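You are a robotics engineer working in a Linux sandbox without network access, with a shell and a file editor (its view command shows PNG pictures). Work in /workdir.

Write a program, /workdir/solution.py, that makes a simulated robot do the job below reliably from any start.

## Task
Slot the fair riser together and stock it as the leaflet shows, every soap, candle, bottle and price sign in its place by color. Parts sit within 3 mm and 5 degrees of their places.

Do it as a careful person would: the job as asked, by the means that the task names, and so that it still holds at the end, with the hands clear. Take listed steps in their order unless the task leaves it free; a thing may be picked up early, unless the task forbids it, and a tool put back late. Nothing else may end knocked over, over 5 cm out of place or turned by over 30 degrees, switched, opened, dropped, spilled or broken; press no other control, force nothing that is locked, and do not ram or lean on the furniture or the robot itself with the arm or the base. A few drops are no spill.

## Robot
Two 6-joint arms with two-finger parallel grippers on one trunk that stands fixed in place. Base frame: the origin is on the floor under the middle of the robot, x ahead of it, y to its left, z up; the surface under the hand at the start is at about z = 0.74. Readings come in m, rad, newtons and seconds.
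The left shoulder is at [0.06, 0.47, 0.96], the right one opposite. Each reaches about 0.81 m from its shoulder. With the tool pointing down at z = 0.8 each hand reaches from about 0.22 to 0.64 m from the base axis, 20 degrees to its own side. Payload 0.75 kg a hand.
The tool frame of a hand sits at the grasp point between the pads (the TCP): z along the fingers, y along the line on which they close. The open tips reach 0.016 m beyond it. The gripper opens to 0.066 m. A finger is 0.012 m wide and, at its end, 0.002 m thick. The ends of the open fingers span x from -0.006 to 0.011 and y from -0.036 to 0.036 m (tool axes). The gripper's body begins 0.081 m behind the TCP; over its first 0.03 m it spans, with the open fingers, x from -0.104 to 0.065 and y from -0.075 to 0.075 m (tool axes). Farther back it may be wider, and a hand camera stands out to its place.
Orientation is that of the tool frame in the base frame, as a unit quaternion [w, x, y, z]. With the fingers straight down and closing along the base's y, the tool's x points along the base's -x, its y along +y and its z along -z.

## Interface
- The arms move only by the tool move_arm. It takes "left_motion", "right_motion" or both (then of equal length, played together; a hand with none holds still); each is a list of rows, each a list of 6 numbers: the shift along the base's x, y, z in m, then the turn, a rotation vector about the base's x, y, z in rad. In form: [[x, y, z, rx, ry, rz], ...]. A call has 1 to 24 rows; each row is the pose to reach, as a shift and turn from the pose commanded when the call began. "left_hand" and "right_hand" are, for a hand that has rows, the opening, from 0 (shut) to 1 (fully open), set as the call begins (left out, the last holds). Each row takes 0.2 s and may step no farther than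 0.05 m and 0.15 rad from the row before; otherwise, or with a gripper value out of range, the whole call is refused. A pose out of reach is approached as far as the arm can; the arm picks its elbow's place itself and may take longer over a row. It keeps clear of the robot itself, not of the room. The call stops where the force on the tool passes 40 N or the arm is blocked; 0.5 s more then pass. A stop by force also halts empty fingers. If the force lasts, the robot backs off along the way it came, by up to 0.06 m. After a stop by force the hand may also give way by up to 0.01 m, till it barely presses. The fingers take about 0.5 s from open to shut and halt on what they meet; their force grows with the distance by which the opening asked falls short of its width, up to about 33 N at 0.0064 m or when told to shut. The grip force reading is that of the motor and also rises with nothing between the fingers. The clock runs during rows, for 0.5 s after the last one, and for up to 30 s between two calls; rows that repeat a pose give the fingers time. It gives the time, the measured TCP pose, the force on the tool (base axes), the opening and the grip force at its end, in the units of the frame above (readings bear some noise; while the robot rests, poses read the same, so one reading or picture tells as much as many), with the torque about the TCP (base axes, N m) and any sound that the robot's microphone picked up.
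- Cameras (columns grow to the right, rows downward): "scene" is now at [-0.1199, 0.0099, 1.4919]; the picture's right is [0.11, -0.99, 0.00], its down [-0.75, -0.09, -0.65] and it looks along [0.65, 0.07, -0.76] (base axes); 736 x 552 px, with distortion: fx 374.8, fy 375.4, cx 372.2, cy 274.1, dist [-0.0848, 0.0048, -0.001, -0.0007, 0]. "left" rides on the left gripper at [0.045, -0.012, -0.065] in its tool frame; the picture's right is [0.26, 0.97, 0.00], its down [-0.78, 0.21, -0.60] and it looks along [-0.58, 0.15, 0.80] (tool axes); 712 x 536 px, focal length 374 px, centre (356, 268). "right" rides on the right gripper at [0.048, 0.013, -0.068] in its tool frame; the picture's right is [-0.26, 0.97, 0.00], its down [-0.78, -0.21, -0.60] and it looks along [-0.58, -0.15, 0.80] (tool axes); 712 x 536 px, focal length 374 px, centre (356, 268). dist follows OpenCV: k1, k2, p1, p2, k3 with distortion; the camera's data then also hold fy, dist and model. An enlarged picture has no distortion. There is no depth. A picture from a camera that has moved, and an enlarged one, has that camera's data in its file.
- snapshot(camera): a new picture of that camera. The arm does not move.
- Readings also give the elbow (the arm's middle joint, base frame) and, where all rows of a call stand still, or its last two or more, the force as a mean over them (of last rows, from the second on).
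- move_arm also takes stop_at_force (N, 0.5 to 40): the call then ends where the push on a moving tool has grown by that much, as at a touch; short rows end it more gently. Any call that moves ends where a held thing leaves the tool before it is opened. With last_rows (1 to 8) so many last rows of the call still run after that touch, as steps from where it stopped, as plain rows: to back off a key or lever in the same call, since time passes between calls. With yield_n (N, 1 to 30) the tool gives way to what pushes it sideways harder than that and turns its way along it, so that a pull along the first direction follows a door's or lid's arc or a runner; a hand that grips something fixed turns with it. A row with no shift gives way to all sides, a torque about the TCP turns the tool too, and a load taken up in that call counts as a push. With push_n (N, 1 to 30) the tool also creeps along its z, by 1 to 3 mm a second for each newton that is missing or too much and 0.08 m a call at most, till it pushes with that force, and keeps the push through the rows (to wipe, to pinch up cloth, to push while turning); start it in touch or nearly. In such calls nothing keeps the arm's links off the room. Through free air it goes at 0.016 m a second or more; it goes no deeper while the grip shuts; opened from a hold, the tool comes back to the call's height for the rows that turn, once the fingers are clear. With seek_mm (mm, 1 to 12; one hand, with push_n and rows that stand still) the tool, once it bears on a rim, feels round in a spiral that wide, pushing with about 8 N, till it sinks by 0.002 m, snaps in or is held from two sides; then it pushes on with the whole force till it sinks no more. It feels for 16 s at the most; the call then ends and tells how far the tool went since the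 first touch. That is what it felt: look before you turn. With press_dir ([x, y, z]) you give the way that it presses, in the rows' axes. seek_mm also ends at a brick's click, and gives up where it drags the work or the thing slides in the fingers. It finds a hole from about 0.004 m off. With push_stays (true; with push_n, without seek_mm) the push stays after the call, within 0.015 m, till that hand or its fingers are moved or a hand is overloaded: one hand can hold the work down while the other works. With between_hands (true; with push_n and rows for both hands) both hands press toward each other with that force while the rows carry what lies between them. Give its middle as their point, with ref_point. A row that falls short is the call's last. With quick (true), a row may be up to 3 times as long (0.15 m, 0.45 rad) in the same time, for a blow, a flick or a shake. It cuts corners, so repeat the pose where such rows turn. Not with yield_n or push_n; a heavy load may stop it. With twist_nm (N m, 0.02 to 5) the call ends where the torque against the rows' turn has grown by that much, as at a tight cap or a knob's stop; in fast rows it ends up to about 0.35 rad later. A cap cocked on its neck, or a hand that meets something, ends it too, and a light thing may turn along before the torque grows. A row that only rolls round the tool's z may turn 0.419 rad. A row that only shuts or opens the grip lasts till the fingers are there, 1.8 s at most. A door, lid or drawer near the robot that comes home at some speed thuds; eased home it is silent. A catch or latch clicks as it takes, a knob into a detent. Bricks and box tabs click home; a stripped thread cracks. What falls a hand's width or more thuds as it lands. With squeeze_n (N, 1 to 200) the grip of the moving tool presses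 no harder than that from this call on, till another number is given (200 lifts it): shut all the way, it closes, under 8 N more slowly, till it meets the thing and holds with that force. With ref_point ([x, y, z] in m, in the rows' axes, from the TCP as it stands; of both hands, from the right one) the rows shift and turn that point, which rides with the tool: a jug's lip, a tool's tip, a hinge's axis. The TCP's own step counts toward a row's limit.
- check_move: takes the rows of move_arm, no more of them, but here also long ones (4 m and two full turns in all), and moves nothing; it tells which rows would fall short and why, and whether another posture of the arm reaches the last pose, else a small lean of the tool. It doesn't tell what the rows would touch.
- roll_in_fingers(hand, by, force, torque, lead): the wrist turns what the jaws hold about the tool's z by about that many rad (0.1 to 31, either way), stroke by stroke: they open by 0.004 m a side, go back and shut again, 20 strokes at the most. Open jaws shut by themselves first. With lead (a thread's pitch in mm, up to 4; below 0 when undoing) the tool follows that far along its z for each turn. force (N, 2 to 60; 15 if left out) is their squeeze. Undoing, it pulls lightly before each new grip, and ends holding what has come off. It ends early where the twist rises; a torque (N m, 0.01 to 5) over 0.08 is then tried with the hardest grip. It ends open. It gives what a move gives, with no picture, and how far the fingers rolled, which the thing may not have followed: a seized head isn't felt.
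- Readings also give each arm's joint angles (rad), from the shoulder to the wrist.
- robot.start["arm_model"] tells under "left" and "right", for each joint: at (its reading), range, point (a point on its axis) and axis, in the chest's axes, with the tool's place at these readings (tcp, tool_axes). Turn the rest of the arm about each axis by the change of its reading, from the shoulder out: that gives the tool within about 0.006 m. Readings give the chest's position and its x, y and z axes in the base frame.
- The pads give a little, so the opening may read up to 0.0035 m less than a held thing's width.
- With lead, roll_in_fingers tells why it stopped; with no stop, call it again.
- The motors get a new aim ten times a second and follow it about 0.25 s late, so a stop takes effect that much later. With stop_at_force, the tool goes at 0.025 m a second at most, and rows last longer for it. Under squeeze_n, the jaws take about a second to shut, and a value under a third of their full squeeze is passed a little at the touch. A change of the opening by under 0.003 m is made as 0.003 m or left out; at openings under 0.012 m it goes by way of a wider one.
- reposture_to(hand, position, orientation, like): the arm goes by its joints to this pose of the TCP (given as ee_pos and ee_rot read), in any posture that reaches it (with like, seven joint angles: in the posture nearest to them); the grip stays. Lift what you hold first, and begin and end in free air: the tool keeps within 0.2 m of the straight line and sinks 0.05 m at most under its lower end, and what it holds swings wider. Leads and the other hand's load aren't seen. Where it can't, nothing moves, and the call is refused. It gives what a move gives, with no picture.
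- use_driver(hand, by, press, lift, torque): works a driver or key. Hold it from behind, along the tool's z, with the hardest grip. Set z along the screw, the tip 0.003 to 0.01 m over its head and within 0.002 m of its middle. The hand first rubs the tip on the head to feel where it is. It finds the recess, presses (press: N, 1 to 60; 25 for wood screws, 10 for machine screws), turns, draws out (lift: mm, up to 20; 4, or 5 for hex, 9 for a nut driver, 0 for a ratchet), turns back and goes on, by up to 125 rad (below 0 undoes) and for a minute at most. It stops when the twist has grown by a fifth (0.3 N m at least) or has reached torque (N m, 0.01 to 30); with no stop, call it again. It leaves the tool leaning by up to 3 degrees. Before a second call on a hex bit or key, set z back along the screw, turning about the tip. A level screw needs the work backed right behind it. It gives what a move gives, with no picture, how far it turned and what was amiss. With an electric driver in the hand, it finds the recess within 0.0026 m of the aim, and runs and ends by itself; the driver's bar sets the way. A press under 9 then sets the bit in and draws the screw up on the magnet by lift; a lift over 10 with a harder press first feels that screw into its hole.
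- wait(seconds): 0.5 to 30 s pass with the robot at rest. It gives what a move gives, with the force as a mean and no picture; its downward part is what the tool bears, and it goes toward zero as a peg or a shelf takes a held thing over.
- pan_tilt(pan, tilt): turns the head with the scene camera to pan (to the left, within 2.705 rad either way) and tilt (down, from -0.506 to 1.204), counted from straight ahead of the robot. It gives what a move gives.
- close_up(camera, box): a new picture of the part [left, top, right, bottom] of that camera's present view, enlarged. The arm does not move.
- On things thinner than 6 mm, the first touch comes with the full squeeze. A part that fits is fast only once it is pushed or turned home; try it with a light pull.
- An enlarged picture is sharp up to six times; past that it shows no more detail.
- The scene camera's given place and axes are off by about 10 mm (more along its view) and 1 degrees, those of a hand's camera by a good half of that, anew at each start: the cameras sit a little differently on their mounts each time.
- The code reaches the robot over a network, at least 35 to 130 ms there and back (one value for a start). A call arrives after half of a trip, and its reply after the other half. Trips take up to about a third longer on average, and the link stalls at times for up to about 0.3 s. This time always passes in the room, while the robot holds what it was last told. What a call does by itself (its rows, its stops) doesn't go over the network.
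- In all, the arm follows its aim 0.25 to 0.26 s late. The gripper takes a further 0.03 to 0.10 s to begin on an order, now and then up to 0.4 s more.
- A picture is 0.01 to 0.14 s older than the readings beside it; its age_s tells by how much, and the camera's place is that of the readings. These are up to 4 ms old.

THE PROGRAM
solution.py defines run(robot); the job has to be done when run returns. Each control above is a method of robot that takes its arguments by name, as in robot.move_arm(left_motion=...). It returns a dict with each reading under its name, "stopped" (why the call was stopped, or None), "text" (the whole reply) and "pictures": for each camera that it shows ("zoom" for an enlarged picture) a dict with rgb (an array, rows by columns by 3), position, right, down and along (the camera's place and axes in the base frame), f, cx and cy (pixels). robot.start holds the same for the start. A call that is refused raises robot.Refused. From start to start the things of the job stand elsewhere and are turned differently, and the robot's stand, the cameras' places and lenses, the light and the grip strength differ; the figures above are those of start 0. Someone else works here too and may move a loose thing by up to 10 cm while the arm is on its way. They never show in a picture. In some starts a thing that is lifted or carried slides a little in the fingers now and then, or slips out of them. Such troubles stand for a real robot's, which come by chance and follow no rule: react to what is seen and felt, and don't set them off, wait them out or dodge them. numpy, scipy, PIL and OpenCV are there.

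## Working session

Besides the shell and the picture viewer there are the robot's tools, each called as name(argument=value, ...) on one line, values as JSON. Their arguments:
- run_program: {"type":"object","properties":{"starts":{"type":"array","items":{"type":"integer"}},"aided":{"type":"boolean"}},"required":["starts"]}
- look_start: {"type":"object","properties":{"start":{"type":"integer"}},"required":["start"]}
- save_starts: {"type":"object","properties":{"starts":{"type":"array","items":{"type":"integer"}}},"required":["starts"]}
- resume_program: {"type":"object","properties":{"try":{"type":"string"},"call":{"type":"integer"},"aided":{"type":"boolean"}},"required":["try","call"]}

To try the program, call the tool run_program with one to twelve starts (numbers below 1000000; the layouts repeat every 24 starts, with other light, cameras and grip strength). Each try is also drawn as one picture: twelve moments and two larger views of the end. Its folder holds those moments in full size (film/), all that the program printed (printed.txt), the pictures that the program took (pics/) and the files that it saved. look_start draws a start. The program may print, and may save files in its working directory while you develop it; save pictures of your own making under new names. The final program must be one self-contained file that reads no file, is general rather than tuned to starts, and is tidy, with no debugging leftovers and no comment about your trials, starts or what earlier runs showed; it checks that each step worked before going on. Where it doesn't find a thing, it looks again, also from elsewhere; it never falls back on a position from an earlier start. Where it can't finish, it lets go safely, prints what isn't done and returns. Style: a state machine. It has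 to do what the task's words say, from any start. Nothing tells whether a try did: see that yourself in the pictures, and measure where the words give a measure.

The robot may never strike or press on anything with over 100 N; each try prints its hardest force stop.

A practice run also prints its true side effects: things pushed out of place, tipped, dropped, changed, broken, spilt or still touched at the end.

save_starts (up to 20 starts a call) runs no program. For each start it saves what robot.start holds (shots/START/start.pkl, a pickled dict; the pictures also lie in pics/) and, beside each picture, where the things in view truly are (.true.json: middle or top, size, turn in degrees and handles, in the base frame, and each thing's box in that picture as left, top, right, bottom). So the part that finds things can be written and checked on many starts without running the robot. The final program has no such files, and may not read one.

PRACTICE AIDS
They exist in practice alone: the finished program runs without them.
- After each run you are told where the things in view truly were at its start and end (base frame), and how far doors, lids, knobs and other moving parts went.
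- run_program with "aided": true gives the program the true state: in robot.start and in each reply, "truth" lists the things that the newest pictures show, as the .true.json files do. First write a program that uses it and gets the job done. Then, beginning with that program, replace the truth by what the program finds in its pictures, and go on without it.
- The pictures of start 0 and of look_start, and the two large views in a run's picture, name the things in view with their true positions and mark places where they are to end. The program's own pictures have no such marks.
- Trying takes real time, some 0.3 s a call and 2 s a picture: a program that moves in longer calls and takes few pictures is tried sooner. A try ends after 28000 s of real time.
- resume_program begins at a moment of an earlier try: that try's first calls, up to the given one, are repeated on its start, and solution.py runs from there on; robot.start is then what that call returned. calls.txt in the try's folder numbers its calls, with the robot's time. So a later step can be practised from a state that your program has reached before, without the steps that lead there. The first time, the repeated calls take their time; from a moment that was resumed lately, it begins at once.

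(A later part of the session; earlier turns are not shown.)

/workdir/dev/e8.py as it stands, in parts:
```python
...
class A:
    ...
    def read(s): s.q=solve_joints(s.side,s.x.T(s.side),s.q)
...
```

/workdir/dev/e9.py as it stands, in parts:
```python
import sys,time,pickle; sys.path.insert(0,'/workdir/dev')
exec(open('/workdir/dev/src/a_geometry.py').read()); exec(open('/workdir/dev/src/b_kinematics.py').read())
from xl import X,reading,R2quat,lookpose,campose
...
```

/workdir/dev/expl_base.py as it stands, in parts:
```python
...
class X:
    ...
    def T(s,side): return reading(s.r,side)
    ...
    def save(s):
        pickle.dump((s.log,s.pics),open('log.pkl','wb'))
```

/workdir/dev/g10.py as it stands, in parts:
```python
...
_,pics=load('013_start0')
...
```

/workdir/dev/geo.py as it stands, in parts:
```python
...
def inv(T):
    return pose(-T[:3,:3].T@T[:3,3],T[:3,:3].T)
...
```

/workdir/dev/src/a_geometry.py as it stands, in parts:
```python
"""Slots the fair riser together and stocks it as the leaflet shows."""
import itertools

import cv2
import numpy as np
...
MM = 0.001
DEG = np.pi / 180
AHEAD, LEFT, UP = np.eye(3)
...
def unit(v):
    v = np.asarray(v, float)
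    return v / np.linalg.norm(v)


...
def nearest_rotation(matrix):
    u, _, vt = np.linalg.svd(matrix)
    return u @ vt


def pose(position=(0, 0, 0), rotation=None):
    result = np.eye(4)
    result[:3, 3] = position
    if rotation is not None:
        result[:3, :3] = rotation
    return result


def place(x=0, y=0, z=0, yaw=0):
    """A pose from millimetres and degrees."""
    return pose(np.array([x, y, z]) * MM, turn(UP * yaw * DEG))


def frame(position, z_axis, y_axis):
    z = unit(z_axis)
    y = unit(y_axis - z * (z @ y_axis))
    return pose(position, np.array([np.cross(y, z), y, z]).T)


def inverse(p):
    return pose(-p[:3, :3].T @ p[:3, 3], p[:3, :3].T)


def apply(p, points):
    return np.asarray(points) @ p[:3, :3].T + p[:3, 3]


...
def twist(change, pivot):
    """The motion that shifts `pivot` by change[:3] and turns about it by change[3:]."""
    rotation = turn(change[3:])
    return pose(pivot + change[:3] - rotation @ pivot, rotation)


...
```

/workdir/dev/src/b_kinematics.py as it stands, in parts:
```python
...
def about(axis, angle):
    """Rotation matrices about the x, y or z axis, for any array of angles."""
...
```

View /workdir/v/a.png

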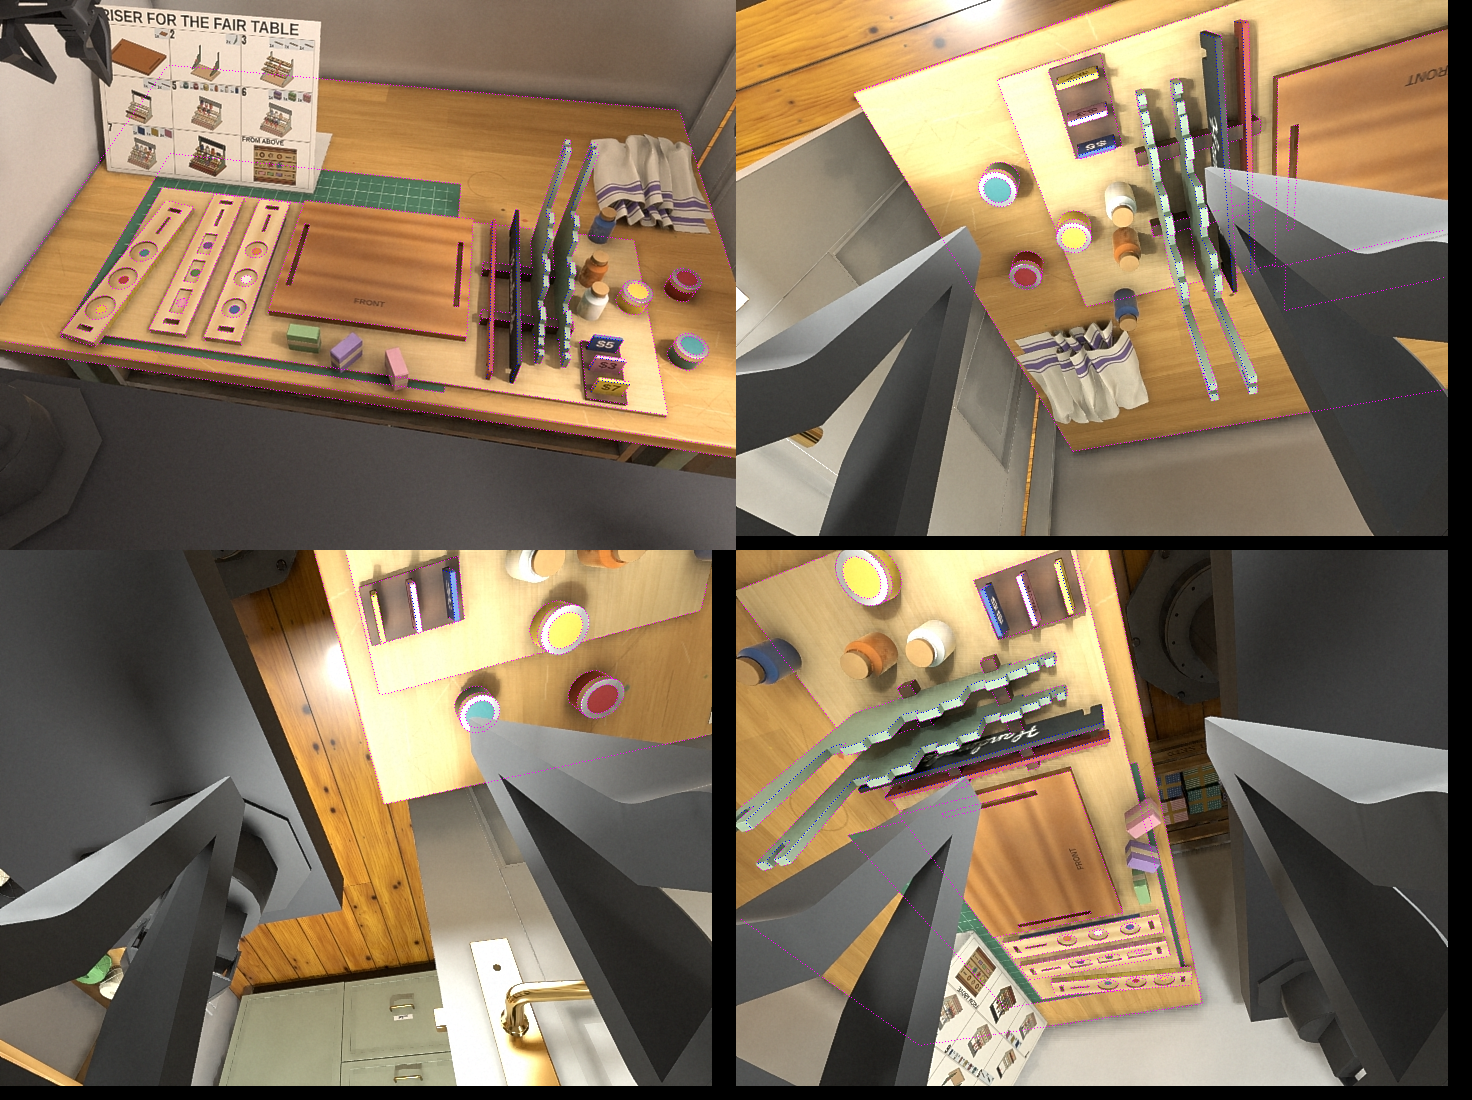

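```bash
cd /workdir/dev; mkdir -p old; cp -r src old/src0; cp dv.py old/dv0.py; mv e[2-7].py g[1-9].py g10.py k?.py geo.py kin.py expl_base.py old/
cat > src/c_shapes.py <<'EOF'


# ---------------------------------------------------------------- shapes

SHARP, OUTLINE, INNER = range(3)


def corners(x0, x1, y0, y1, z0, z1):
    return np.array(list(itertools.product((x0, x1), (y0, y1), (z0, z1))), float)


class Solid:
    """A convex body, given by its corners in millimetres."""

    def __init__(self, points):
        self.corners = np.asarray(points, float) * MM
        self.hull = ConvexHull(self.corners)
        self.planes = np.unique(self.hull.equations.round(7), axis=0)
        self.low, self.high = self.corners.min(0), self.corners.max(0)

    def distance(self, points):
        return (self.planes[:, :3] @ points.T + self.planes[:, 3:]).max(0)

    def crossed(self, eye, rays):
        """Which of the segments from `eye` to `eye + rays` pass through the body."""
        speed = self.planes[:, :3] @ rays.T
        when = -(self.planes[:, :3] @ eye + self.planes[:, 3])[:, None] / np.where(speed == 0, 1e-12, speed)
        return np.where(speed < 0, when, 0).max(0) < np.where(speed >= 0, when, 1).min(0)

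    def surface(self, spacing):
        """Points all over the faces, about `spacing` apart, with their normals."""
        points, normals = [], []
        for triangle, plane in zip(self.corners[self.hull.simplices], self.hull.equations):
            n = int(2 * np.ptp(triangle, axis=0).max() / spacing) + 1
            i, j = np.triu_indices(n + 1)
            points.append(np.c_[i, j - i, n - j] / n @ triangle)
            normals.append(np.tile(plane[:3], (len(i), 1)))
        points, normals = np.vstack(points), np.vstack(normals)
        outermost = np.argsort(-np.linalg.norm(points - self.corners.mean(0), axis=1), kind="stable")
        cells = np.rint((points[outermost] - self.low) / spacing)
        keep = outermost[np.unique(cells, axis=0, return_index=True)[1]]
        return points[keep], normals[keep]


class Shape:
    """What is known of a kind of thing: its edges, paint, solids and grips. Built in millimetres."""

    EDGE_STEP = 1.2

    def __init__(self):
        self.solids = []
        self.edges = np.zeros((0, 5, 3))
        self.edge_kind = np.zeros(0, int)
        self.edge_trust = np.zeros(0)
        self.skin = {}
        self.symmetries = np.eye(4)[None]
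        self.pinches = []
        self.lettering = None
        self.stands_alone = self.bears_things = False

    def add_edge(self, points, tangents, n1, n2, kind, trust=1.0, lift=0):
        """Edge samples: place, tangent, the two faces' normals and a probe just off the body."""
        probe = points + 1.2 * (n1 + n2) + lift * UP
        rows = np.stack(np.broadcast_arrays(points * MM, tangents, n1, n2, probe * MM), 1)
        self.edges = np.concatenate([self.edges, rows])
        self.edge_kind = np.r_[self.edge_kind, [kind] * len(rows)]
        self.edge_trust = np.r_[self.edge_trust, [trust] * len(rows)]

    def line(self, a, b, n1, n2, chamfer=0):
        a, b = np.array(a, float), np.array(b, float)
        length = np.linalg.norm(b - a)
        count = max(1, int((length - 2 * chamfer - 1) / self.EDGE_STEP))
        along = (b - a) / length
        points = (a + b) / 2 + np.outer((np.arange(count) - (count - 1) / 2) * self.EDGE_STEP, along)
        trust = min(1, np.sqrt(30 / length))
        if not chamfer:
            return self.add_edge(points, along, n1, n2, SHARP, trust)
        bevel = unit(n1 + n2)
        self.add_edge(points - chamfer * n2, along, n1, bevel, OUTLINE, trust)
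        self.add_edge(points - chamfer * n1, along, bevel, n2, OUTLINE, trust)
        self.add_edge(points - chamfer / 2 * (n1 + n2), along, n1, n2, INNER, trust / 4)

    def ring(self, x, y, z, radius, slopes, kind=SHARP, lift=0):
        """A level circle; slopes are the faces' normals, in degrees above the outward direction."""
        angle = np.linspace(0, 2 * np.pi, int(2 * np.pi * radius / self.EDGE_STEP), endpoint=False)
        out = np.c_[np.cos(angle), np.sin(angle), 0 * angle]
        n1, n2 = (out * np.cos(s * DEG) + UP * np.sin(s * DEG) for s in slopes)
        self.add_edge([x, y, z] + radius * out, np.cross(UP, out), n1, n2, kind, lift=lift)

    def rim(self, x0, x1, y0, y1, z, hollow=True):
        """The rim of an oblong hole, or the outline of a flat patch."""
        ends = np.array([(x0, y0, z), (x1, y0, z), (x1, y1, z), (x0, y1, z)], float)
        for a, b in zip(ends, np.roll(ends, -1, 0)):
            self.line(a, b, UP, np.cross(UP, unit(b - a)) if hollow else UP)

    def solid(self, *bounds):
        self.solids.append(Solid(corners(*bounds)))

    def block(self, *bounds, chamfer=0):
        self.solid(*bounds)
        ends, axes = np.reshape(bounds, (3, 2)), np.eye(3)
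        for i, j, k in ((0, 1, 2), (1, 2, 0), (2, 0, 1)):
            for s, t in itertools.product((0, 1), repeat=2):
                base = axes[j] * ends[j, s] + axes[k] * ends[k, t]
                self.line(base + axes[i] * ends[i, 0], base + axes[i] * ends[i, 1],
                          axes[j] * (2 * s - 1), axes[k] * (2 * t - 1), chamfer)

    def plate(self, thickness, top, bottom, chamfer=0.6):
        """An upright plate in the xz plane; top and bottom are steps: x, z, x, z, ..., x."""
        def steps(profile):
            return [np.array([profile[i + 2 * k], 0, profile[i + 1]], float)
                    for i in range(0, len(profile) - 1, 2) for k in (0, 1)]
        outline = steps(top) + steps(bottom)[::-1]
        half = LEFT * thickness / 2
        for a, b, c in zip(outline, outline[1:] + outline[:1], outline[2:] + outline[:2]):
            out, out_next = np.cross(unit(b - a), LEFT), np.cross(unit(c - b), LEFT)
            for sign in (-1, 1):
                self.line(a + sign * half, b + sign * half, sign * LEFT, out, chamfer)
            if out_next @ (b - a) > 0:
                self.line(b - half, b + half, out, out_next, chamfer)
        breaks = sorted(set(top[::2] + bottom[::2]))
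        for x0, x1 in zip(breaks, breaks[1:]):
            z0, z1 = (p[1::2][np.searchsorted(p[::2], (x0 + x1) / 2) - 1] for p in (bottom, top))
            self.solid(x0, x1, -thickness / 2, thickness / 2, z0, z1)

    def lathe(self, profile):
        """A round body from (radius, z, whether a line shows there), listed from the foot up."""
        slopes = [np.arctan2(r0 - r1, z1 - z0) for (r0, z0, _), (r1, z1, _) in zip(profile, profile[1:])]
        for i, ((r0, z0, _), (r1, z1, lined)) in enumerate(zip(profile, profile[1:])):
            if i + 1 < len(slopes):
                self.ring(0, 0, z1, r1, np.array(slopes[i:i + 2]) / DEG, SHARP if lined else OUTLINE)
            if z1 - z0 > 2:
                share = np.linspace(0, 1, int((z1 - z0) / self.EDGE_STEP) + 2)[1:-1, None]
                for angle in np.arange(0, 360, 7.5) * DEG:
                    a, b = (about(2, angle) @ [r, 0, z] for r, z in ((r0, z0), (r1, z1)))
                    n1, n2 = (about(2, angle + d * DEG) @ [np.cos(slopes[i]), 0, np.sin(slopes[i])]
                              for d in (-3.75, 3.75))
                    self.add_edge(a + share * (b - a), unit(b - a), n1, n2, OUTLINE)
        self.symmetries = np.array([place(yaw=yaw) for yaw in range(0, 360, 15)])

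    def drum(self, *levels):
        """A round solid from (radius, z) pairs."""
        angles = (np.arange(12) + 0.5) * np.pi / 6
        self.solids.append(Solid([(r * np.cos(a), r * np.sin(a), z) for a in angles for r, z in levels]))

    def patch(self, paint, bounds, normal):
        """Paints a small flat area."""
        low, high = np.reshape(bounds, (3, 2)).T
        points = (low + np.random.default_rng(0).random((12, 3)) * (high - low)) * MM
        self.add_skin(paint, points, np.tile(normal, (12, 1)))

    def coat(self, paint, where=lambda x, y, z: x == x):
        """Paints the solids, or the part of them that `where` picks."""
        size = np.ptp(np.vstack([s.corners for s in self.solids]), axis=0)
        for solid in self.solids:
            points, normals = solid.surface(np.sqrt(np.prod(np.sort(size)[1:]) / 60))
            points = points + 0.15 * (solid.corners.mean(0) - points) * (1 - abs(normals))
            picked = where(*(points / MM).T)
            self.add_skin(paint, points[picked], normals[picked])

    def add_skin(self, paint, points, normals):
        self.skin[paint] = np.concatenate([self.skin.get(paint, np.zeros((0, 2, 3))),
                                           np.stack([points, normals], 1)])

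    def pinch(self, places, axis, width, cost=0.0):
        """Places where the fingertips can close on the thing along an axis."""
        self.pinches += [(np.array(p) * MM, axis, width * MM, cost) for p in places]

    @cached_property
    def corners(self):
        return np.vstack([solid.corners for solid in self.solids])

    @cached_property
    def box(self):
        return corners(*np.c_[self.corners.min(0), self.corners.max(0)].ravel())

    @cached_property
    def centre(self):
        return np.average([s.corners.mean(0) for s in self.solids], 0, [s.hull.volume for s in self.solids])

    @cached_property
    def radius(self):
        return np.linalg.norm(self.corners - self.centre, axis=1).max()

    @cached_property
    def probes(self):
        """Points on the surface, for checking its distance from other things."""
        return np.vstack([solid.surface(14 * MM)[0] for solid in self.solids])


class Body:
    """A shape at a pose; `doubt` is the covariance of that pose about the shape's centre."""

    def __init__(self, name, shape, body_pose=None):
        self.name, self.shape, self.pose = name, shape, body_pose
        self.doubt = doubt(1, 0.5)

    @property
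    def centre(self):
        return apply(self.pose, self.shape.centre)


def doubt(shift, tilt):
    """A pose covariance from spreads in millimetres and degrees, one for all axes or one each."""
    return np.diag(np.r_[np.ones(3) * shift * MM, np.ones(3) * tilt * DEG] ** 2 + 1e-12)


def clearance(points, margins, bodies, enough=0.02):
    """For each row of points, its least distance from the bodies beyond the points' margins."""
    flat = np.ascontiguousarray(points.reshape(-1, 3).T)
    margins = np.broadcast_to(margins, points.shape[:-1]).ravel()
    gaps, reach = np.full(len(margins), enough), margins + enough
    lows, highs = flat - reach, flat + reach
    lowest, highest = lows.min(1, initial=9), highs.max(1, initial=-9)
    for body in bodies:
        box = apply(body.pose, body.shape.box)
        if (box.max(0) < lowest).any() or (box.min(0) > highest).any():
            continue
        near = np.nonzero(((lows < box.max(0)[:, None]) & (highs > box.min(0)[:, None])).all(0))[0]
        local = apply(inverse(body.pose), flat[:, near].T).T
        low, high = local - reach[near], local + reach[near]
        for solid in body.shape.solids if len(near) else ():
            close = ((low < solid.high[:, None]) & (high > solid.low[:, None])).all(0)
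            if close.any():
                index = near[close]
                gaps[index] = np.minimum(gaps[index], solid.distance(local[:, close].T) - margins[index])
    return gaps.reshape(points.shape[:-1]).min(-1)
EOF
cat > src/d_parts.py <<'EOF'


# ---------------------------------------------------------------- the kit and the workplace

TRAY_TOP = 0.749
POCKETS_X, POCKET_FLOOR, SIGN_X, SIGN_FLOOR = (-95, -31.8, 31.4), 7, 96, 3
STEPS = {"soap": (-63, 42), "candle": (1, 78), "bottle": (65, 114)}
COLOURS = {"soap": ("pink", "green", "purple"), "candle": ("yellow", "red", "teal"),
           "bottle": ("blue", "white", "orange")}
SIGN_COLOURS = {"bottle": "blue", "candle": "yellow", "soap": "pink"}
HALF_TURNS = np.array([np.eye(4), place(yaw=180)])


def bench_shape():
    """The tray with its rack and sign holder, on the mat and the table."""
    shape = Shape()
    shape.block(-205, 134.5, -439.5, 439.5, -9, 0)
    shape.block(-235, 570, -599, 602, -38, -9)
    shape.rim(-214.6, 244.5, -130, 469.6, -8.5, hollow=False)
    shape.block(-201, -101.5, -383, -327, 0, 9.5)
    for x in (-85, 15):
        shape.block(x - 8, x + 8, -314, -175, 0, 20)
        shape.patch("walnut", (x - 6, x + 6, -220, -195, 20, 20), UP)
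    shape.patch("walnut", (-195, -105, -382, -377, 10, 10), UP)
    shape.patch("mat", (150, 235, -120, 100, -9, -9), UP)
    shape.patch("mat", (-200, 130, 445, 465, -9, -9), UP)
    return shape


def room_shape():
    """What stands round the table, in the bench's frame: leaflet, cloth, door and walls."""
    shape = Shape()
    shape.solids.append(Solid([(x, y, z) for x, z in ((170, -9), (370, -9), (255, 300), (285, 300))
                               for y in (142, 580)]))
    shape.solid(190, 450, -600, -390, -9, 15)
    shape.solid(-215, 700, -730, -668, -300, 1200)
    shape.solid(-160, 15, -670, -608, 240, 290)
    shape.solid(-900, 700, 645, 750, -300, 1200)
    shape.solid(-900, 700, 585, 650, 380, 800)
    shape.solid(540, 700, -730, 750, -300, 1200)
    return shape


def base_shape():
    shape = Shape()
    shape.block(-127.5, 127.5, -155, 155, 0, 14)
    shape.coat("cherry")
    for y in (-136, 136):
        shape.rim(-73.1, 68.1, y - 4.6, y + 4.6, 14)
        shape.patch("walnut", (-65, 60, y - 2, y + 2, 14, 14), UP)
    shape.lettering = (corners(-96, -78, -30, 30, 14, 14) * MM, UP)
    shape.bears_things = True
    return shape


def side_shape():
    top = [-125, 36, -114.6, 23, -107.4, 36]
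    for x, z in STEPS.values():
        top += [x - 32, z, x - 12, z + 12, x + 12, z]
    shape = Shape()
    shape.plate(8, top + [97.3, 225, 107.4, 203, 114.6, 225, 125], [-125, 11, -72.5, 0, 67.5, 11, 125])
    shape.coat("sage")
    shape.pinch([(1, 0, 70), (20, 0, 62), (-20, 0, 62), (45, 0, 100), (45, 0, 80), (65, 0, 105), (85, 0, 100),
                 (111, 0, 100), (111, 0, 70), (111, 0, 40), (111, 0, 140), (-45, 0, 30), (30, 0, 25)], LEFT, 8)
    shape.pinch([(111, 0, 128), (111, 0, 150)], AHEAD, 27.7, 1.5)
    shape.pinch([(-40, 0, 21), (-62, 0, 27)], UP, 54, 2)
    return shape


def shelf_shape(goods):
    shape = Shape()
    shape.block(-155, 155, -29, 29, 0, 12)
    for x in (-136, 136):
        shape.rim(x - 4.6, x + 4.6, -12.6, 12.6, 12)
    shape.rim(SIGN_X - 22, SIGN_X + 22, -3.1, 3.1, 12)
    for x, colour in zip(POCKETS_X, COLOURS[goods]):
        if goods == "soap":
            shape.rim(x - 24.1, x + 24.1, -11.1, 11.1, 12)
        else:
            shape.ring(x, 0, 12, 23.35 if goods == "candle" else 19.35, (90, 180))
        shape.ring(x, 0, POCKET_FLOOR + 0.25, 8.5, (90, 90), lift=6)
        shape.patch(colour, (x - 5, x + 5, -5, 5, POCKET_FLOOR, POCKET_FLOOR), UP)
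    shape.pinch([(x, 0, z) for x in (0, -15, 15, -30, 30, -45, 45, -65, 65) for z in (10, 2)], LEFT, 58)
    shape.bears_things = True
    return shape


def board_shape(paint, height, notch):
    """The rail or the header: a long board with two notches below."""
    shape = Shape()
    shape.plate(6, [-155, height, 155], [-155, 0, -140.6, notch, -131.4, 0, 131.4, notch, 140.6, 0, 155])
    shape.coat(paint)
    along = (0, -20, 20, -40, 40, -70, 70)
    shape.pinch([(x, 0, z) for x in along for z in (height - 2, height - 9, 9)], LEFT, 6)
    shape.pinch([(x, 0, height / 2) for x in along], UP, height, 1)
    return shape


def rail_shape():
    shape = board_shape("red", 26, 12.5)
    shape.symmetries = HALF_TURNS
    return shape


def header_shape():
    shape = board_shape("slate", 56, 20)
    shape.lettering = (corners(-75, 75, 3, 3, 20, 42) * MM, LEFT)
    return shape


def sign_shape(colour):
    shape = Shape()
    shape.plate(5, [-21, 40, 21], [-21, 0, 21], 0.7)
    shape.coat(colour)
    shape.pinch([(x, 0, z) for x in (0, -13, 13) for z in (32, 20, 8)], LEFT, 5)
    shape.pinch([(0, 0, 31), (0, 0, 22)], AHEAD, 42, 0.7)
    shape.pinch([(0, 0, 20)], UP, 40, 0.7)
    shape.lettering = (corners(-12, 12, -2.5, -2.5, 16, 30) * MM, -LEFT)
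    return shape


def soap_shape(colour):
    shape = Shape()
    shape.block(-23, 23, -10, 10, 0, 42, chamfer=1)
    shape.coat(colour, lambda x, y, z: abs(z - 21) > 7)
    upside_down = pose([0, 0, 0.042], about(0, np.pi))
    shape.symmetries = np.concatenate([HALF_TURNS, HALF_TURNS @ upside_down])
    shape.pinch([(0, 0, 21), (0, 0, 30), (-9, 0, 30), (9, 0, 30)], LEFT, 20)
    shape.pinch([(0, 0, 21), (0, 0, 30)], AHEAD, 46, 0.2)
    shape.pinch([(0, 0, 21)], UP, 42, 0.2)
    shape.stands_alone = True
    return shape


def candle_shape(colour):
    shape = Shape()
    shape.lathe([(0, 0, False), (21.2, 0, False), (22, 0.8, False), (22.1, 23.5, True), (22.1, 33.4, True),
                 (21.5, 34, False), (16, 34, True), (0, 34, False)])
    shape.drum((22.5, 0), (22.5, 34))
    shape.coat(colour, lambda x, y, z: (z < 21) | (np.hypot(x, y) < 13))
    shape.coat("tin", lambda x, y, z: (z > 33.9) & (np.hypot(x, y) > 16.5))
    shape.pinch([(0, 0, 17), (0, 0, 24)], LEFT, 44.4)
    shape.pinch([(0, 0, 17), (0, 10, 17)], UP, 34, 0.5)
    shape.stands_alone = True
    return shape


def bottle_shape(colour):
    shape = Shape()
    shape.lathe([(0, 0, False), (16.5, 0, False), (18, 1.5, False), (18, 41.5, False), (16, 45.5, False),
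                 (13, 48.5, False), (11.9, 52, True), (12.5, 61.6, True), (0, 61.6, False)])
    shape.drum((18.4, 0), (18.4, 42), (13, 49))
    shape.drum((12.3, 49), (12.7, 61.6))
    shape.coat(colour, lambda x, y, z: z < 47)
    shape.pinch([(0, 0, 33), (0, 0, 24), (0, 0, 11)], LEFT, 36)
    shape.stands_alone = True
    return shape


def hand_shape(side):
    """The gripper's body, its two cameras and the wrist, in the tool frame."""
    shape = Shape()
    shape.solid(-22, 22, -75, 75, -104, -81)
    shape.solid(-31, 31, -40, 40, -104, -81)
    shape.solid(-42, 14, -19, 19, -140, -104)
    shape.solid(-75, -40, -19, 19, -141, -120)
    shape.solid(-116, -68, -24, 24, -143, -102)
    shape.solid(31, 67, -17 + 12 * MIRROR[side], 17 + 12 * MIRROR[side], -102, -75)
    shape.drum((35, -200), (35, -140))
    return shape


def finger_shape(sign):
    """The finger on the tool's +y or -y side when shut, with the edges that the hand's camera sees."""
    shape = Shape()
    levels = ((16, -2, 8, 0.3, 2.3), (-15, -13, 14.4, 3.6, 15.3), (-35, -21, 20, 5.5, 24),
              (-50, -27, 27, 7, 28), (-81, -21, 21, 9, 28))
    shape.solids.append(Solid([(x, sign * y, z) for z, x0, x1, y0, y1 in levels
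                               for x in (x0, x1) for y in (y0, y1)]))
    tip, heel, back = (7.97, 0.47, 16), (-1.92, 0.26, 15.65), (8.04, 2.27, 16)
    for a, b in ((back, (14.4, 15.29, -15)), (heel, (-16.14, 4.14, -25)), (tip, heel), (tip, (13.9, 3.82, -15))):
        shape.line(np.multiply(a, (1, sign, 1)), np.multiply(b, (1, sign, 1)), AHEAD, -UP)
    return shape


def bare_shape(*bounds):
    shape = Shape()
    for each in bounds:
        shape.solid(*each)
    return shape


HANDS = {side: hand_shape(side) for side in MIRROR}
FINGERS = {sign: finger_shape(sign) for sign in (-1, 1)}
FOREARM_SHAPE = bare_shape((-22, 22, -22, 22, -30, 200), (-45, 45, -45, 45, 180, 325), (-40, 40, -40, 40, -40, 70))
UPPER_ARM_SHAPE = bare_shape((-70, 25, -30, 30, -60, 310))
DECK_SHAPE = bare_shape((-300, 180, -610, 610, 500, 832))
EOF
python - <<'EOF'
import re
s=open('src/a_geometry.py').read()
s=s.replace("import itertools\n","import itertools\nfrom functools import cached_property\n")
open('src/a_geometry.py','w').write(s)
EOF
cat > src/e_vision.py <<'EOF'


# ---------------------------------------------------------------- fitting shapes to pictures

class View:
    """One picture with the pose of its camera; `screens` are the parts of the robot as they stood."""

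    def __init__(self, picture, camera_pose, screens=()):
        self.rgb = picture["rgb"]
        self.focal = float(picture["f"])
        self.centre = np.array([picture["cx"], picture["cy"]]) - 0.5
        self.size = np.array(self.rgb.shape[1::-1])
        self.pose = camera_pose
        self.screens = list(screens)

    @cached_property
    def smooth(self):
        return cv2.GaussianBlur(self.rgb.astype(np.float32), (0, 0), 0.7)

    @property
    def eye(self):
        return self.pose[:3, 3]

    def project(self, points):
        seen = apply(inverse(self.pose), points)
        return seen[..., :2] / np.maximum(seen[..., 2:], 1e-4) * self.focal + self.centre, seen[..., 2]

    def rays(self, pixels):
        flat = (np.atleast_2d(pixels) - self.centre) / self.focal
        return np.c_[flat, np.ones(len(flat))] @ self.pose[:3, :3].T

    def inside(self, pixels, depth, border=4):
        return (depth > 0.02) & (pixels > border).all(-1) & (pixels < self.size - 1 - border).all(-1)

    def shows(self, points, bodies):
        return self.inside(*self.project(points)) & ~hidden(self.eye, points, bodies + self.screens)


def sample(image, pixels):
    """The image's values at an array of pixel rows."""
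    return cv2.remap(image, pixels.astype(np.float32), None, cv2.INTER_LINEAR)


def hidden(eye, points, bodies):
    """Which points the bodies hide from the eye."""
    result = np.zeros(len(points), bool)
    if not len(points):
        return result
    rays = points - eye
    lengths = np.linalg.norm(rays, axis=1)
    for body in bodies:
        to_centre = body.centre - eye
        nearest = np.clip(rays @ to_centre / lengths, 0, lengths)
        passing = to_centre @ to_centre - 2 * nearest * (rays @ to_centre) / lengths + nearest ** 2
        index = np.nonzero((passing < body.shape.radius ** 2) & ~result)[0]
        if len(index):
            start, local = apply(inverse(body.pose), eye), rays[index] @ body.pose[:3, :3]
            for solid in body.shape.solids:
                result[index] |= solid.crossed(start, local)
    return result


def facing(shape, eyes, index=slice(None)):
    """Which edge samples would show from eyes in the shape's frame, if nothing hid them."""
    edges, kind = shape.edges[index], shape.edge_kind[index]
    a, b = (eyes @ edges[:, i].T > (edges[:, i] * edges[:, 0]).sum(1) for i in (2, 3))
    return np.where(kind == OUTLINE, a ^ b, np.where(kind == SHARP, a | b, a & b))


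def visible_edges(view, thing, bodies, gap):
    """Edge samples that show in the view, about `gap` pixels apart."""
    index = np.nonzero(facing(thing.shape, apply(inverse(thing.pose), view.eye)))[0]
    edges = thing.shape.edges[index]
    pixels, depth = view.project(apply(thing.pose, edges[:, 0]))
    onward = view.project(apply(thing.pose, edges[:, 0] + edges[:, 1] * Shape.EDGE_STEP * MM))[0]
    step = np.minimum(np.linalg.norm(onward - pixels, axis=1), gap) * view.inside(pixels, depth)
    index = index[np.diff(np.floor(np.cumsum(step) / gap), prepend=0) > 0]
    probes = apply(thing.pose, thing.shape.edges[index, 4])
    return index[~hidden(view.eye, probes, bodies + view.screens)]


def edge_peaks(view, pixels, tangents, normals, reach, count=5):
    """The strongest steps of colour across each edge sample: their offsets and weights."""
    steps = np.arange(-reach - 2, reach + 3, dtype=np.float32)
    across = pixels[:, None] + steps[:, None] * normals[:, None]
    profile = sum(sample(view.smooth, np.clip(across + along * tangents[:, None], 0, view.size - 1))
                  for along in (-2, 0, 2)) / 3
    slope = np.linalg.norm(profile[:, 2:] - profile[:, :-2], axis=2) / 2
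    before, at, after = slope[:, :-2], slope[:, 1:-1], slope[:, 2:]
    offset = steps[2:-2] + np.clip((before - after) / np.minimum(2 * (before - 2 * at + after), -1e-6), -.5, .5)
    weight = np.where((at >= before) & (at > after), at * at / (at * at + 25), 0)
    best = np.argsort(-weight, axis=1)[:, :count]
    return np.take_along_axis(offset, best, 1), np.take_along_axis(weight, best, 1)


class Unknown:
    """A rigid motion to be found, shared by views and things, with its expected covariance."""

    def __init__(self, members, pivot, covariance):
        self.members = list(members)
        self.pivot = np.array(pivot, float)
        self.prior = self.covariance = covariance
        self.root = np.linalg.cholesky(covariance)
        self.state = np.zeros(6)

    def move(self, step):
        change = self.root @ step
        motion = twist(change, self.pivot)
        self.pivot, self.state = self.pivot + change[:3], self.state + step
        for member in self.members:
            member.pose = motion @ member.pose

    def effect(self, points, directions):
        """How far the points move along the directions for each unit of the state."""
        return np.c_[directions, np.cross(points - self.pivot, directions)] @ self.root


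class Fit:
    """Moves the unknowns till the things' edges lie on the edges in the views."""

    def __init__(self, views, things, bodies, unknowns):
        self.views, self.things, self.bodies, self.unknowns = views, things, bodies, unknowns
        self.random = np.random.default_rng(len(views) + len(things))
        self.seen = {}
        rows = self.measure(2, 8)[0]
        for i, unknown in enumerate(unknowns):
            spread = np.linalg.norm(rows[:, 6 * i:6 * i + 6], axis=1)
            reach = min(2.5 * np.percentile(spread[spread > 0], 75), 90) if spread.any() else 0
            while reach > 7:
                self.search(i, int(reach))
                self.seen = {}
                reach /= 2.5
        for reach, widths in ((8, (3, 2.5, 2, 1.5)), (5, (1.5, 1.2, 1, 1)), (4, (1, .8, .8))):
            self.descend(reach, widths)
            self.seen = {} if reach == 8 else self.seen
        for i, unknown in enumerate(unknowns):
            unknown.covariance = unknown.root @ self.covariance[6 * i:6 * i + 6, 6 * i:6 * i + 6] @ unknown.root.T

    def measure(self, reach, gap, only=None):
        """For every edge sample: its motion in pixels per unknown, and the edges found near it."""
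        rows, offsets, weights = [np.zeros((0, 6 * len(self.unknowns)))], [np.zeros((0, 5))], [np.zeros((0, 5))]
        trust, slack, self.groups = [np.zeros(0)], [np.zeros(0)], []
        for view, thing in itertools.product(self.views, self.things):
            if only and (thing in only.members) == (view in only.members):
                continue
            if (view, thing, gap) not in self.seen:
                self.seen[view, thing, gap] = visible_edges(view, thing, self.bodies, gap)
            index = self.seen[view, thing, gap]
            if not len(index):
                continue
            edges = thing.shape.edges[index]
            points = apply(thing.pose, edges[:, 0])
            pixels, depth = view.project(points)
            tangents = view.project(apply(thing.pose, edges[:, 0] + 1e-4 * edges[:, 1]))[0] - pixels
            tangents /= np.linalg.norm(tangents, axis=1)[:, None] + 1e-12
            normals = np.c_[-tangents[:, 1], tangents[:, 0]]
            gain = np.c_[normals * view.focal, -(normals * (pixels - view.centre)).sum(1)]
            gain = gain / depth[:, None] @ view.pose[:3, :3].T
            offset, weight = edge_peaks(view, pixels, tangents, normals, reach)
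            signs = [(thing in u.members) - (view in u.members) for u in self.unknowns]
            rows.append(np.hstack([sign * u.effect(points, gain) if sign else np.zeros((len(index), 6))
                                   for sign, u in zip(signs, self.unknowns)]))
            offsets.append(offset)
            weights.append(weight)
            trust.append(thing.shape.edge_trust[index])
            slack.append(0.2 * MM * view.focal / depth)
            self.groups.append((view, thing, len(index)))
        self.trust, self.slack = np.concatenate(trust), np.concatenate(slack)
        return np.vstack(rows), np.vstack(offsets), np.vstack(weights)

    def search(self, i, reach, tries=1200):
        """A random search over one unknown's linearised motion, narrowing round by round."""
        unknown = self.unknowns[i]
        rows, offsets, weights = self.measure(reach, 8, unknown)
        if not len(rows):
            return
        some = self.random.permutation(len(rows))[:300]
        rows, offsets = rows[some, 6 * i:6 * i + 6], offsets[some]
        weights = weights[some] * self.trust[some, None] / self.trust[some].mean()
        steps, mean, spread = np.arange(-reach, reach + 1), np.zeros(6), np.eye(6)
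        for width in np.geomspace(max(reach / 5, 1.5), max(reach / 20, 1.2), 6):
            gain = (weights[..., None] * np.exp(-0.5 * ((steps - offsets[..., None]) / width) ** 2)).max(1)
            gain -= gain.mean(1, keepdims=True)
            gain[:, [0, -1]] = 0
            root = np.linalg.cholesky(spread + 1e-9 * np.eye(6))
            trials = np.vstack([mean, mean + self.random.standard_normal((tries, 6)) @ root.T])
            column = np.clip(np.rint(trials @ rows.T).astype(int) + reach, 0, 2 * reach)
            score = gain[np.arange(len(rows)), column].mean(1) - 0.002 * ((trials + unknown.state) ** 2).sum(1)
            best = trials[np.argsort(-score)[:tries // 40]]
            mean, spread = best[:8].mean(0), 1.5 * np.cov(best.T)
        unknown.move(mean)

    def descend(self, reach, widths):
        """Reweighted least squares on the nearest strong edge of each sample."""
        rows, offsets, weights = self.measure(reach, 5)
        state = np.concatenate([u.state for u in self.unknowns])
        step, every = np.zeros(len(state)), np.arange(len(rows))
        for width in widths:
            errors = offsets - (rows @ step)[:, None]
            matches = weights * np.exp(-0.5 * errors ** 2 / (width ** 2 + self.slack[:, None] ** 2))
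            best = matches.argmax(1)
            self.match = matches[every, best]
            weighted = rows.T * (self.match * self.trust / (2 + 4 * self.slack ** 2))
            self.covariance = np.linalg.inv(weighted @ rows + np.eye(len(step)))
            step = step + self.covariance @ (weighted @ errors[every, best] - step - state)
        for unknown, part in zip(self.unknowns, step.reshape(-1, 6)):
            unknown.move(part)

    def score(self, thing=None, view=None):
        """The share of the visible edges that were found, and how many samples that rests on."""
        chosen = np.concatenate([np.zeros(0)] + [np.full(n, thing in (None, t) and view in (None, v))
                                                 for v, t, n in self.groups]) * self.trust
        return (chosen * self.match).sum() / max(chosen.sum(), 8), chosen.sum()

    def spread(self, a, b, point):
        """How far thing a may yet be off from thing b at a point, along x, y and z."""
        rows = np.hstack([((a in u.members) - (b in u.members)) * u.effect(np.tile(point, (3, 1)), np.eye(3))
                          for u in self.unknowns])
        return np.sqrt(np.diag(rows @ self.covariance @ rows.T))
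EOF
cat > dv.py <<'EOF'
import os
os.environ.setdefault('OPENBLAS_NUM_THREADS','1')
import sys,glob,pickle,json,time
from PIL import Image
for f in sorted(glob.glob('/workdir/dev/src/*.py')): exec(compile(open(f).read(),f,'exec'))
np.set_printoptions(precision=4,suppress=True,linewidth=200)
def campose(p): return pose(p['position'],nearest_rotation(np.array([p['right'],p['down'],p['along']]).T))
def load(run): return pickle.load(open(f'/workdir/runs/{run}/log.pkl','rb'))
def overlay(v,things,bodies=None,k=1,gap=3,screens=False):
    im=cv2.resize(v.rgb,None,fx=k,fy=k,interpolation=cv2.INTER_CUBIC)
    for t in things:
        i=visible_edges(v,t,things if bodies is None else bodies,gap)
        for u,kd in zip((v.project(apply(t.pose,t.shape.edges[i,0]))[0]+0.5)*k-0.5,t.shape.edge_kind[i]): cv2.circle(im,(int(round(u[0])),int(round(u[1]))),0 if k<2 else 1,(255,0,255) if kd!=INNER else (0,0,255),-1)
    for b in v.screens if screens else ():
        for s in b.shape.solids:
            u,z=v.project(apply(b.pose,s.corners))
            if z.min()>0.005: cv2.polylines(im,[cv2.convexHull((u*k).astype(np.int32))],True,(0,255,0),1)
    return im
def mont(ims,cols,name='a',scale=1):
    ims=[cv2.resize(i,None,fx=scale,fy=scale,interpolation=cv2.INTER_AREA) for i in ims]
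    h=max(i.shape[0] for i in ims); w=max(i.shape[1] for i in ims); W=np.zeros((h*((len(ims)+cols-1)//cols),w*cols,3),np.uint8)
    for k,i in enumerate(ims): W[k//cols*h:k//cols*h+i.shape[0],k%cols*w:k%cols*w+i.shape[1]]=i
    Image.fromarray(W).save(f'/workdir/v/{name}.png')
def truth(st):
    th={}
    for t in json.load(open(f'/workdir/shots/{st%24}/pics/000_scene.true.json'))['things']: th.setdefault(t['name'],[]).append(t)
    return th
def dstitch(pics,f=900,size=(1560,640),aim=(0.47,0.13,0.77)):
    eye=np.array(pics[0]['position']); z=unit(np.array(aim)-eye); T=frame(eye,z,np.cross(z,-LEFT))
    K=np.array([[f,0,size[0]/2-.5],[0,f,size[1]/2-.5],[0,0,1]]); out=np.zeros((size[1],size[0],3),np.uint8)
    for p in pics:
        Kp=np.array([[p['f'],0,p['cx']-.5],[0,p['f'],p['cy']-.5],[0,0,1]]); H=Kp@campose(p)[:3,:3].T@T[:3,:3]@np.linalg.inv(K)
        cv2.warpPerspective(p['rgb'],H,size,out,cv2.INTER_LINEAR|cv2.WARP_INVERSE_MAP,cv2.BORDER_TRANSPARENT)
    return View(dict(rgb=out,f=f,cx=size[0]/2,cy=size[1]/2),T)
SURV=[1,2,5,6,7,9,12,14,17,19,22,23]
def pano(st):
    _,p=load(f'012_start{st}'); return dstitch([p['t%d'%i] for i in range(4)]),p
EOF
cat > p1.py <<'EOF'
from dv import *
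t0=time.time()
SH={'riser base':base_shape(),'stepped side':side_shape(),'front rail':rail_shape(),'header sign':header_shape()}
for g,cs in COLOURS.items():
    SH[g+' shelf']=shelf_shape(g); SH[SIGN_COLOURS[g]+' price sign']=sign_shape(SIGN_COLOURS[g])
    for c in cs: SH[c+{'soap':' guest soap','candle':' travel candle','bottle':' bottle'}[g]]=dict(soap=soap_shape,candle=candle_shape,bottle=bottle_shape)[g](c)
BS=bench_shape(); print('build',time.time()-t0,{k:{p:len(s) for p,s in v.skin.items()} for k,v in SH.items()})
stats={}; ims=[]; out={}
for st in SURV:
    v,_=pano(st); th=truth(st); things=[]
    for n,L in th.items():
        for t in L:
            if t['tilt']>0: continue
            things.append(Body(n,SH[n],pose([*t['centre'][:2],t['foot_top_z'][0]],about(2,(t['yaw']+90*(n=='riser base'))*DEG))))
    s=[t for t in things if t.name=='front rail'][0]; be=Body('bench',BS,s.pose@place(35,190,0))
    things.append(Body('blue price sign',SH['blue price sign'],be.pose@place(-115,-355,2,-90)))
    allb=things+[be]; t0=time.time(); u=Unknown([v],v.eye,doubt(12,1.2)); f=Fit([v],allb,allb,[u]); print(st,f.score(),u.state.round(1),'%.2fs'%(time.time()-t0))
    out[st]=(v.pose,be.pose)
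    P=apply(be.pose,np.random.default_rng(0).uniform([-.2,-.43,0],[.13,.43,0],(500,3))); P=P[v.shows(P+.001*UP,things)]
    white=np.median(sample(v.smooth,v.project(P)[0][None])[0],0); print('   white',white)
    for t in allb:
        for p,sk in t.shape.skin.items():
            Q=apply(t.pose,sk[:,0]); N=sk[:,1]@t.pose[:3,:3].T; ok=(((v.eye-Q)*N).sum(1)>0.1)&v.shows(Q+N*(.008 if 'shelf' in t.name else .001),allb)
            if ok.any(): stats.setdefault((p,t.name),[]).append(sample(v.smooth,v.project(Q[ok])[0][None])[0]/white)
    if st in(6,14): ims.append(overlay(v,allb))
for k,L in sorted(stats.items()):
    c=np.log(np.vstack(L)+.02); F=np.c_[c[:,0]-c[:,1],c[:,2]-c[:,1],c.mean(1)]; q=np.percentile(F,[16,50,84],axis=0)
    print('%-8s %-22s'%k,len(F),' '.join('[%.2f %.2f %.2f]'%tuple(q[:,i]) for i in range(3)))
mont(ims,1); pickle.dump(out,open('/tmp/p1.pkl','wb'))
EOF
python p1.py
```

```text
build 0.23832106590270996 {'riser base': {'cherry': 80, 'walnut': 24}, 'stepped side': {'sage': 96}, 'front rail': {'red': 184}, 'header sign': {'slate': 92}, 'soap shelf': {'pink': 12, 'green': 12, 'purple': 12}, 'pink price sign': {'pink': 162}, 'pink guest soap': {'pink': 186}, 'green guest soap': {'green': 186}, 'purple guest soap': {'purple': 186}, 'candle shelf': {'yellow': 12, 'red': 12, 'teal': 12}, 'yellow price sign': {'yellow': 162}, 'yellow travel candle': {'yellow': 179, 'tin': 23}, 'red travel candle': {'red': 179, 'tin': 23}, 'teal travel candle': {'teal': 179, 'tin': 23}, 'bottle shelf': {'blue': 12, 'white': 12, 'orange': 12}, 'blue price sign': {'blue': 162}, 'blue bottle': {'blue': 208}, 'white bottle': {'white': 208}, 'orange bottle': {'orange': 208}}
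1 (np.float64(0.7690702920476203), np.float64(1430.8256713983235)) [ 1.   0.  -1.9 -0.  -0.3 -0.4] 0.26s
   white [173.5477 142.9244  98.0855]
2 (np.float64(0.6842370580650916), np.float64(1333.8332979223296)) [ 0.6 -0.2 -0.2  0.7  0.   1.4] 0.24s
   white [169.0524 141.841   97.7438]
5 (np.float64(0.7455741641889108), np.float64(1478.8370548907137)) [ 0.2  0.3 -0.5  0.2  0.9 -0.2] 0.26s
   white [174.804  134.3669  85.2876]
6 (np.float64(0.6740581890060727), np.float64(1544.7767739953301)) [-0.6 -0.  -0.5  0.8  0.2  0.7] 0.26s
   white [165.8179 129.4374  86.2767]
7 (np.float64(0.769037011373674), np.float64(1451.6978991895921)) [ 0.1 -0.4  1.7 -0.4 -0.3 -0.3] 0.25s
   white [169.625  138.8817  95.5269]
9 (np.float64(0.7860999182505295), np.float64(1656.937520967901)) [-0.3  0.7 -1.7 -0.1  0.5 -0.4] 0.25s
   white [147.3748 122.9734  82.5404]
12 (np.float64(0.6333897237468), np.float64(1438.0244924496515)) [-0.8  0.  -0.1 -0.   0.5  0.2] 0.25s
   white [177.3939 141.994   96.0797]
14 (np.float64(0.706661168790644), np.float64(1659.9839147871398)) [ 0.4 -0.4  0.  -0.3 -0.  -0.8] 0.26s
   white [146.0449 123.2696  86.0089]
17 (np.float64(0.761715790280679), np.float64(1572.6002110837555)) [-0.8 -0.6  2.2 -0.6 -0.1 -0.1] 0.25s
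   white [147.6928 116.9507  79.9763]
19 (np.float64(0.7599171812088963), np.float64(1705.8362181098519)) [-0.2  0.3 -0.  -0.6  0.2 -0.3] 0.26s
   white [146.8527 119.2677  82.5978]
22 (np.float64(0.7333731323458231), np.float64(1427.7562900622981)) [-1.1  0.6  0.6  0.4 -0.6 -0.5] 0.24s
   white [167.9797 141.7211  97.4389]
23 (np.float64(0.7294890303930538), np.float64(1443.2882462341413)) [-0.9  0.2 -0.2  0.4  0.4 -0.3] 0.24s
   white [145.5706 124.4931  86.4707]
blue     blue price sign        840 [-0.40 -0.32 -0.12] [0.36 0.72 0.77] [-0.96 -0.72 -0.07]
blue     bottle shelf           144 [-0.51 -0.49 -0.47] [0.76 0.78 0.80] [-0.28 -0.25 -0.18]
cherry   riser base             144 [0.16 0.18 0.21] [-0.18 -0.15 -0.12] [-0.37 -0.18 -0.05]
green    green guest soap       867 [-0.37 -0.35 -0.23] [-0.07 0.01 0.05] [-0.61 -0.17 0.17]
green    soap shelf             144 [-0.55 -0.54 -0.52] [-0.15 -0.14 -0.12] [-0.42 -0.37 -0.31]
mat      bench                  248 [-0.61 -0.58 -0.03] [0.05 0.15 0.18] [-0.54 -0.43 -0.05]
orange   bottle shelf           144 [0.30 0.31 0.32] [-0.30 -0.28 -0.26] [-0.22 -0.12 -0.06]
pink     pink guest soap        845 [0.09 0.12 0.22] [0.29 0.38 0.43] [-0.44 -0.04 0.41]
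pink     pink price sign        840 [0.21 0.25 0.28] [0.35 0.41 0.44] [-0.62 -0.41 -0.20]
pink     soap shelf             144 [0.15 0.16 0.17] [0.46 0.47 0.48] [0.22 0.25 0.31]
purple   purple guest soap      980 [-0.03 0.01 0.06] [0.43 0.64 0.68] [-0.55 -0.15 0.28]
purple   soap shelf             144 [0.09 0.09 0.11] [0.79 0.82 0.84] [-0.31 -0.27 -0.21]
red      candle shelf           48 [0.78 0.81 0.83] [0.29 0.32 0.35] [-0.56 -0.45 -0.41]
red      front rail             104 [0.30 0.48 0.52] [-0.07 0.04 0.11] [-0.93 -0.78 -0.58]
red      red travel candle      714 [0.51 0.77 0.87] [-0.32 -0.15 0.30] [-1.53 -1.18 -0.71]
slate    header sign            16 [-0.10 -0.01 0.06] [0.14 0.17 0.20] [-1.58 -1.41 -1.18]
teal     candle shelf           48 [-0.81 -0.80 -0.73] [0.36 0.37 0.40] [-0.36 -0.28 -0.23]
teal     teal travel candle     571 [-0.74 -0.32 -0.19] [0.02 0.13 0.39] [-0.84 -0.48 0.07]
tin      red travel candle      253 [-0.15 -0.10 0.01] [0.30 0.33 0.35] [-0.39 -0.22 -0.00]
tin      teal travel candle     207 [-0.27 -0.20 -0.18] [0.36 0.37 0.39] [0.18 0.29 0.41]
tin      yellow travel candle   207 [-0.17 -0.16 -0.12] [0.18 0.30 0.34] [-0.16 0.09 0.22]
walnut   bench                  314 [0.01 0.04 0.06] [0.16 0.20 0.23] [-1.08 -0.93 -0.76]
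walnut   riser base             288 [0.14 0.18 0.23] [-0.18 -0.07 0.03] [-1.18 -0.94 -0.82]
white    bottle shelf           144 [-0.18 -0.17 -0.16] [0.32 0.34 0.35] [0.48 0.53 0.62]
yellow   candle shelf           48 [-0.05 -0.05 -0.03] [-0.59 -0.54 -0.52] [-0.02 0.07 0.13]
yellow   yellow price sign      840 [0.03 0.04 0.07] [-0.71 -0.63 -0.42] [-0.65 -0.45 -0.33]
yellow   yellow travel candle   570 [-0.04 0.07 0.12] [-0.83 -0.62 -0.45] [-0.78 -0.47 0.08]
```

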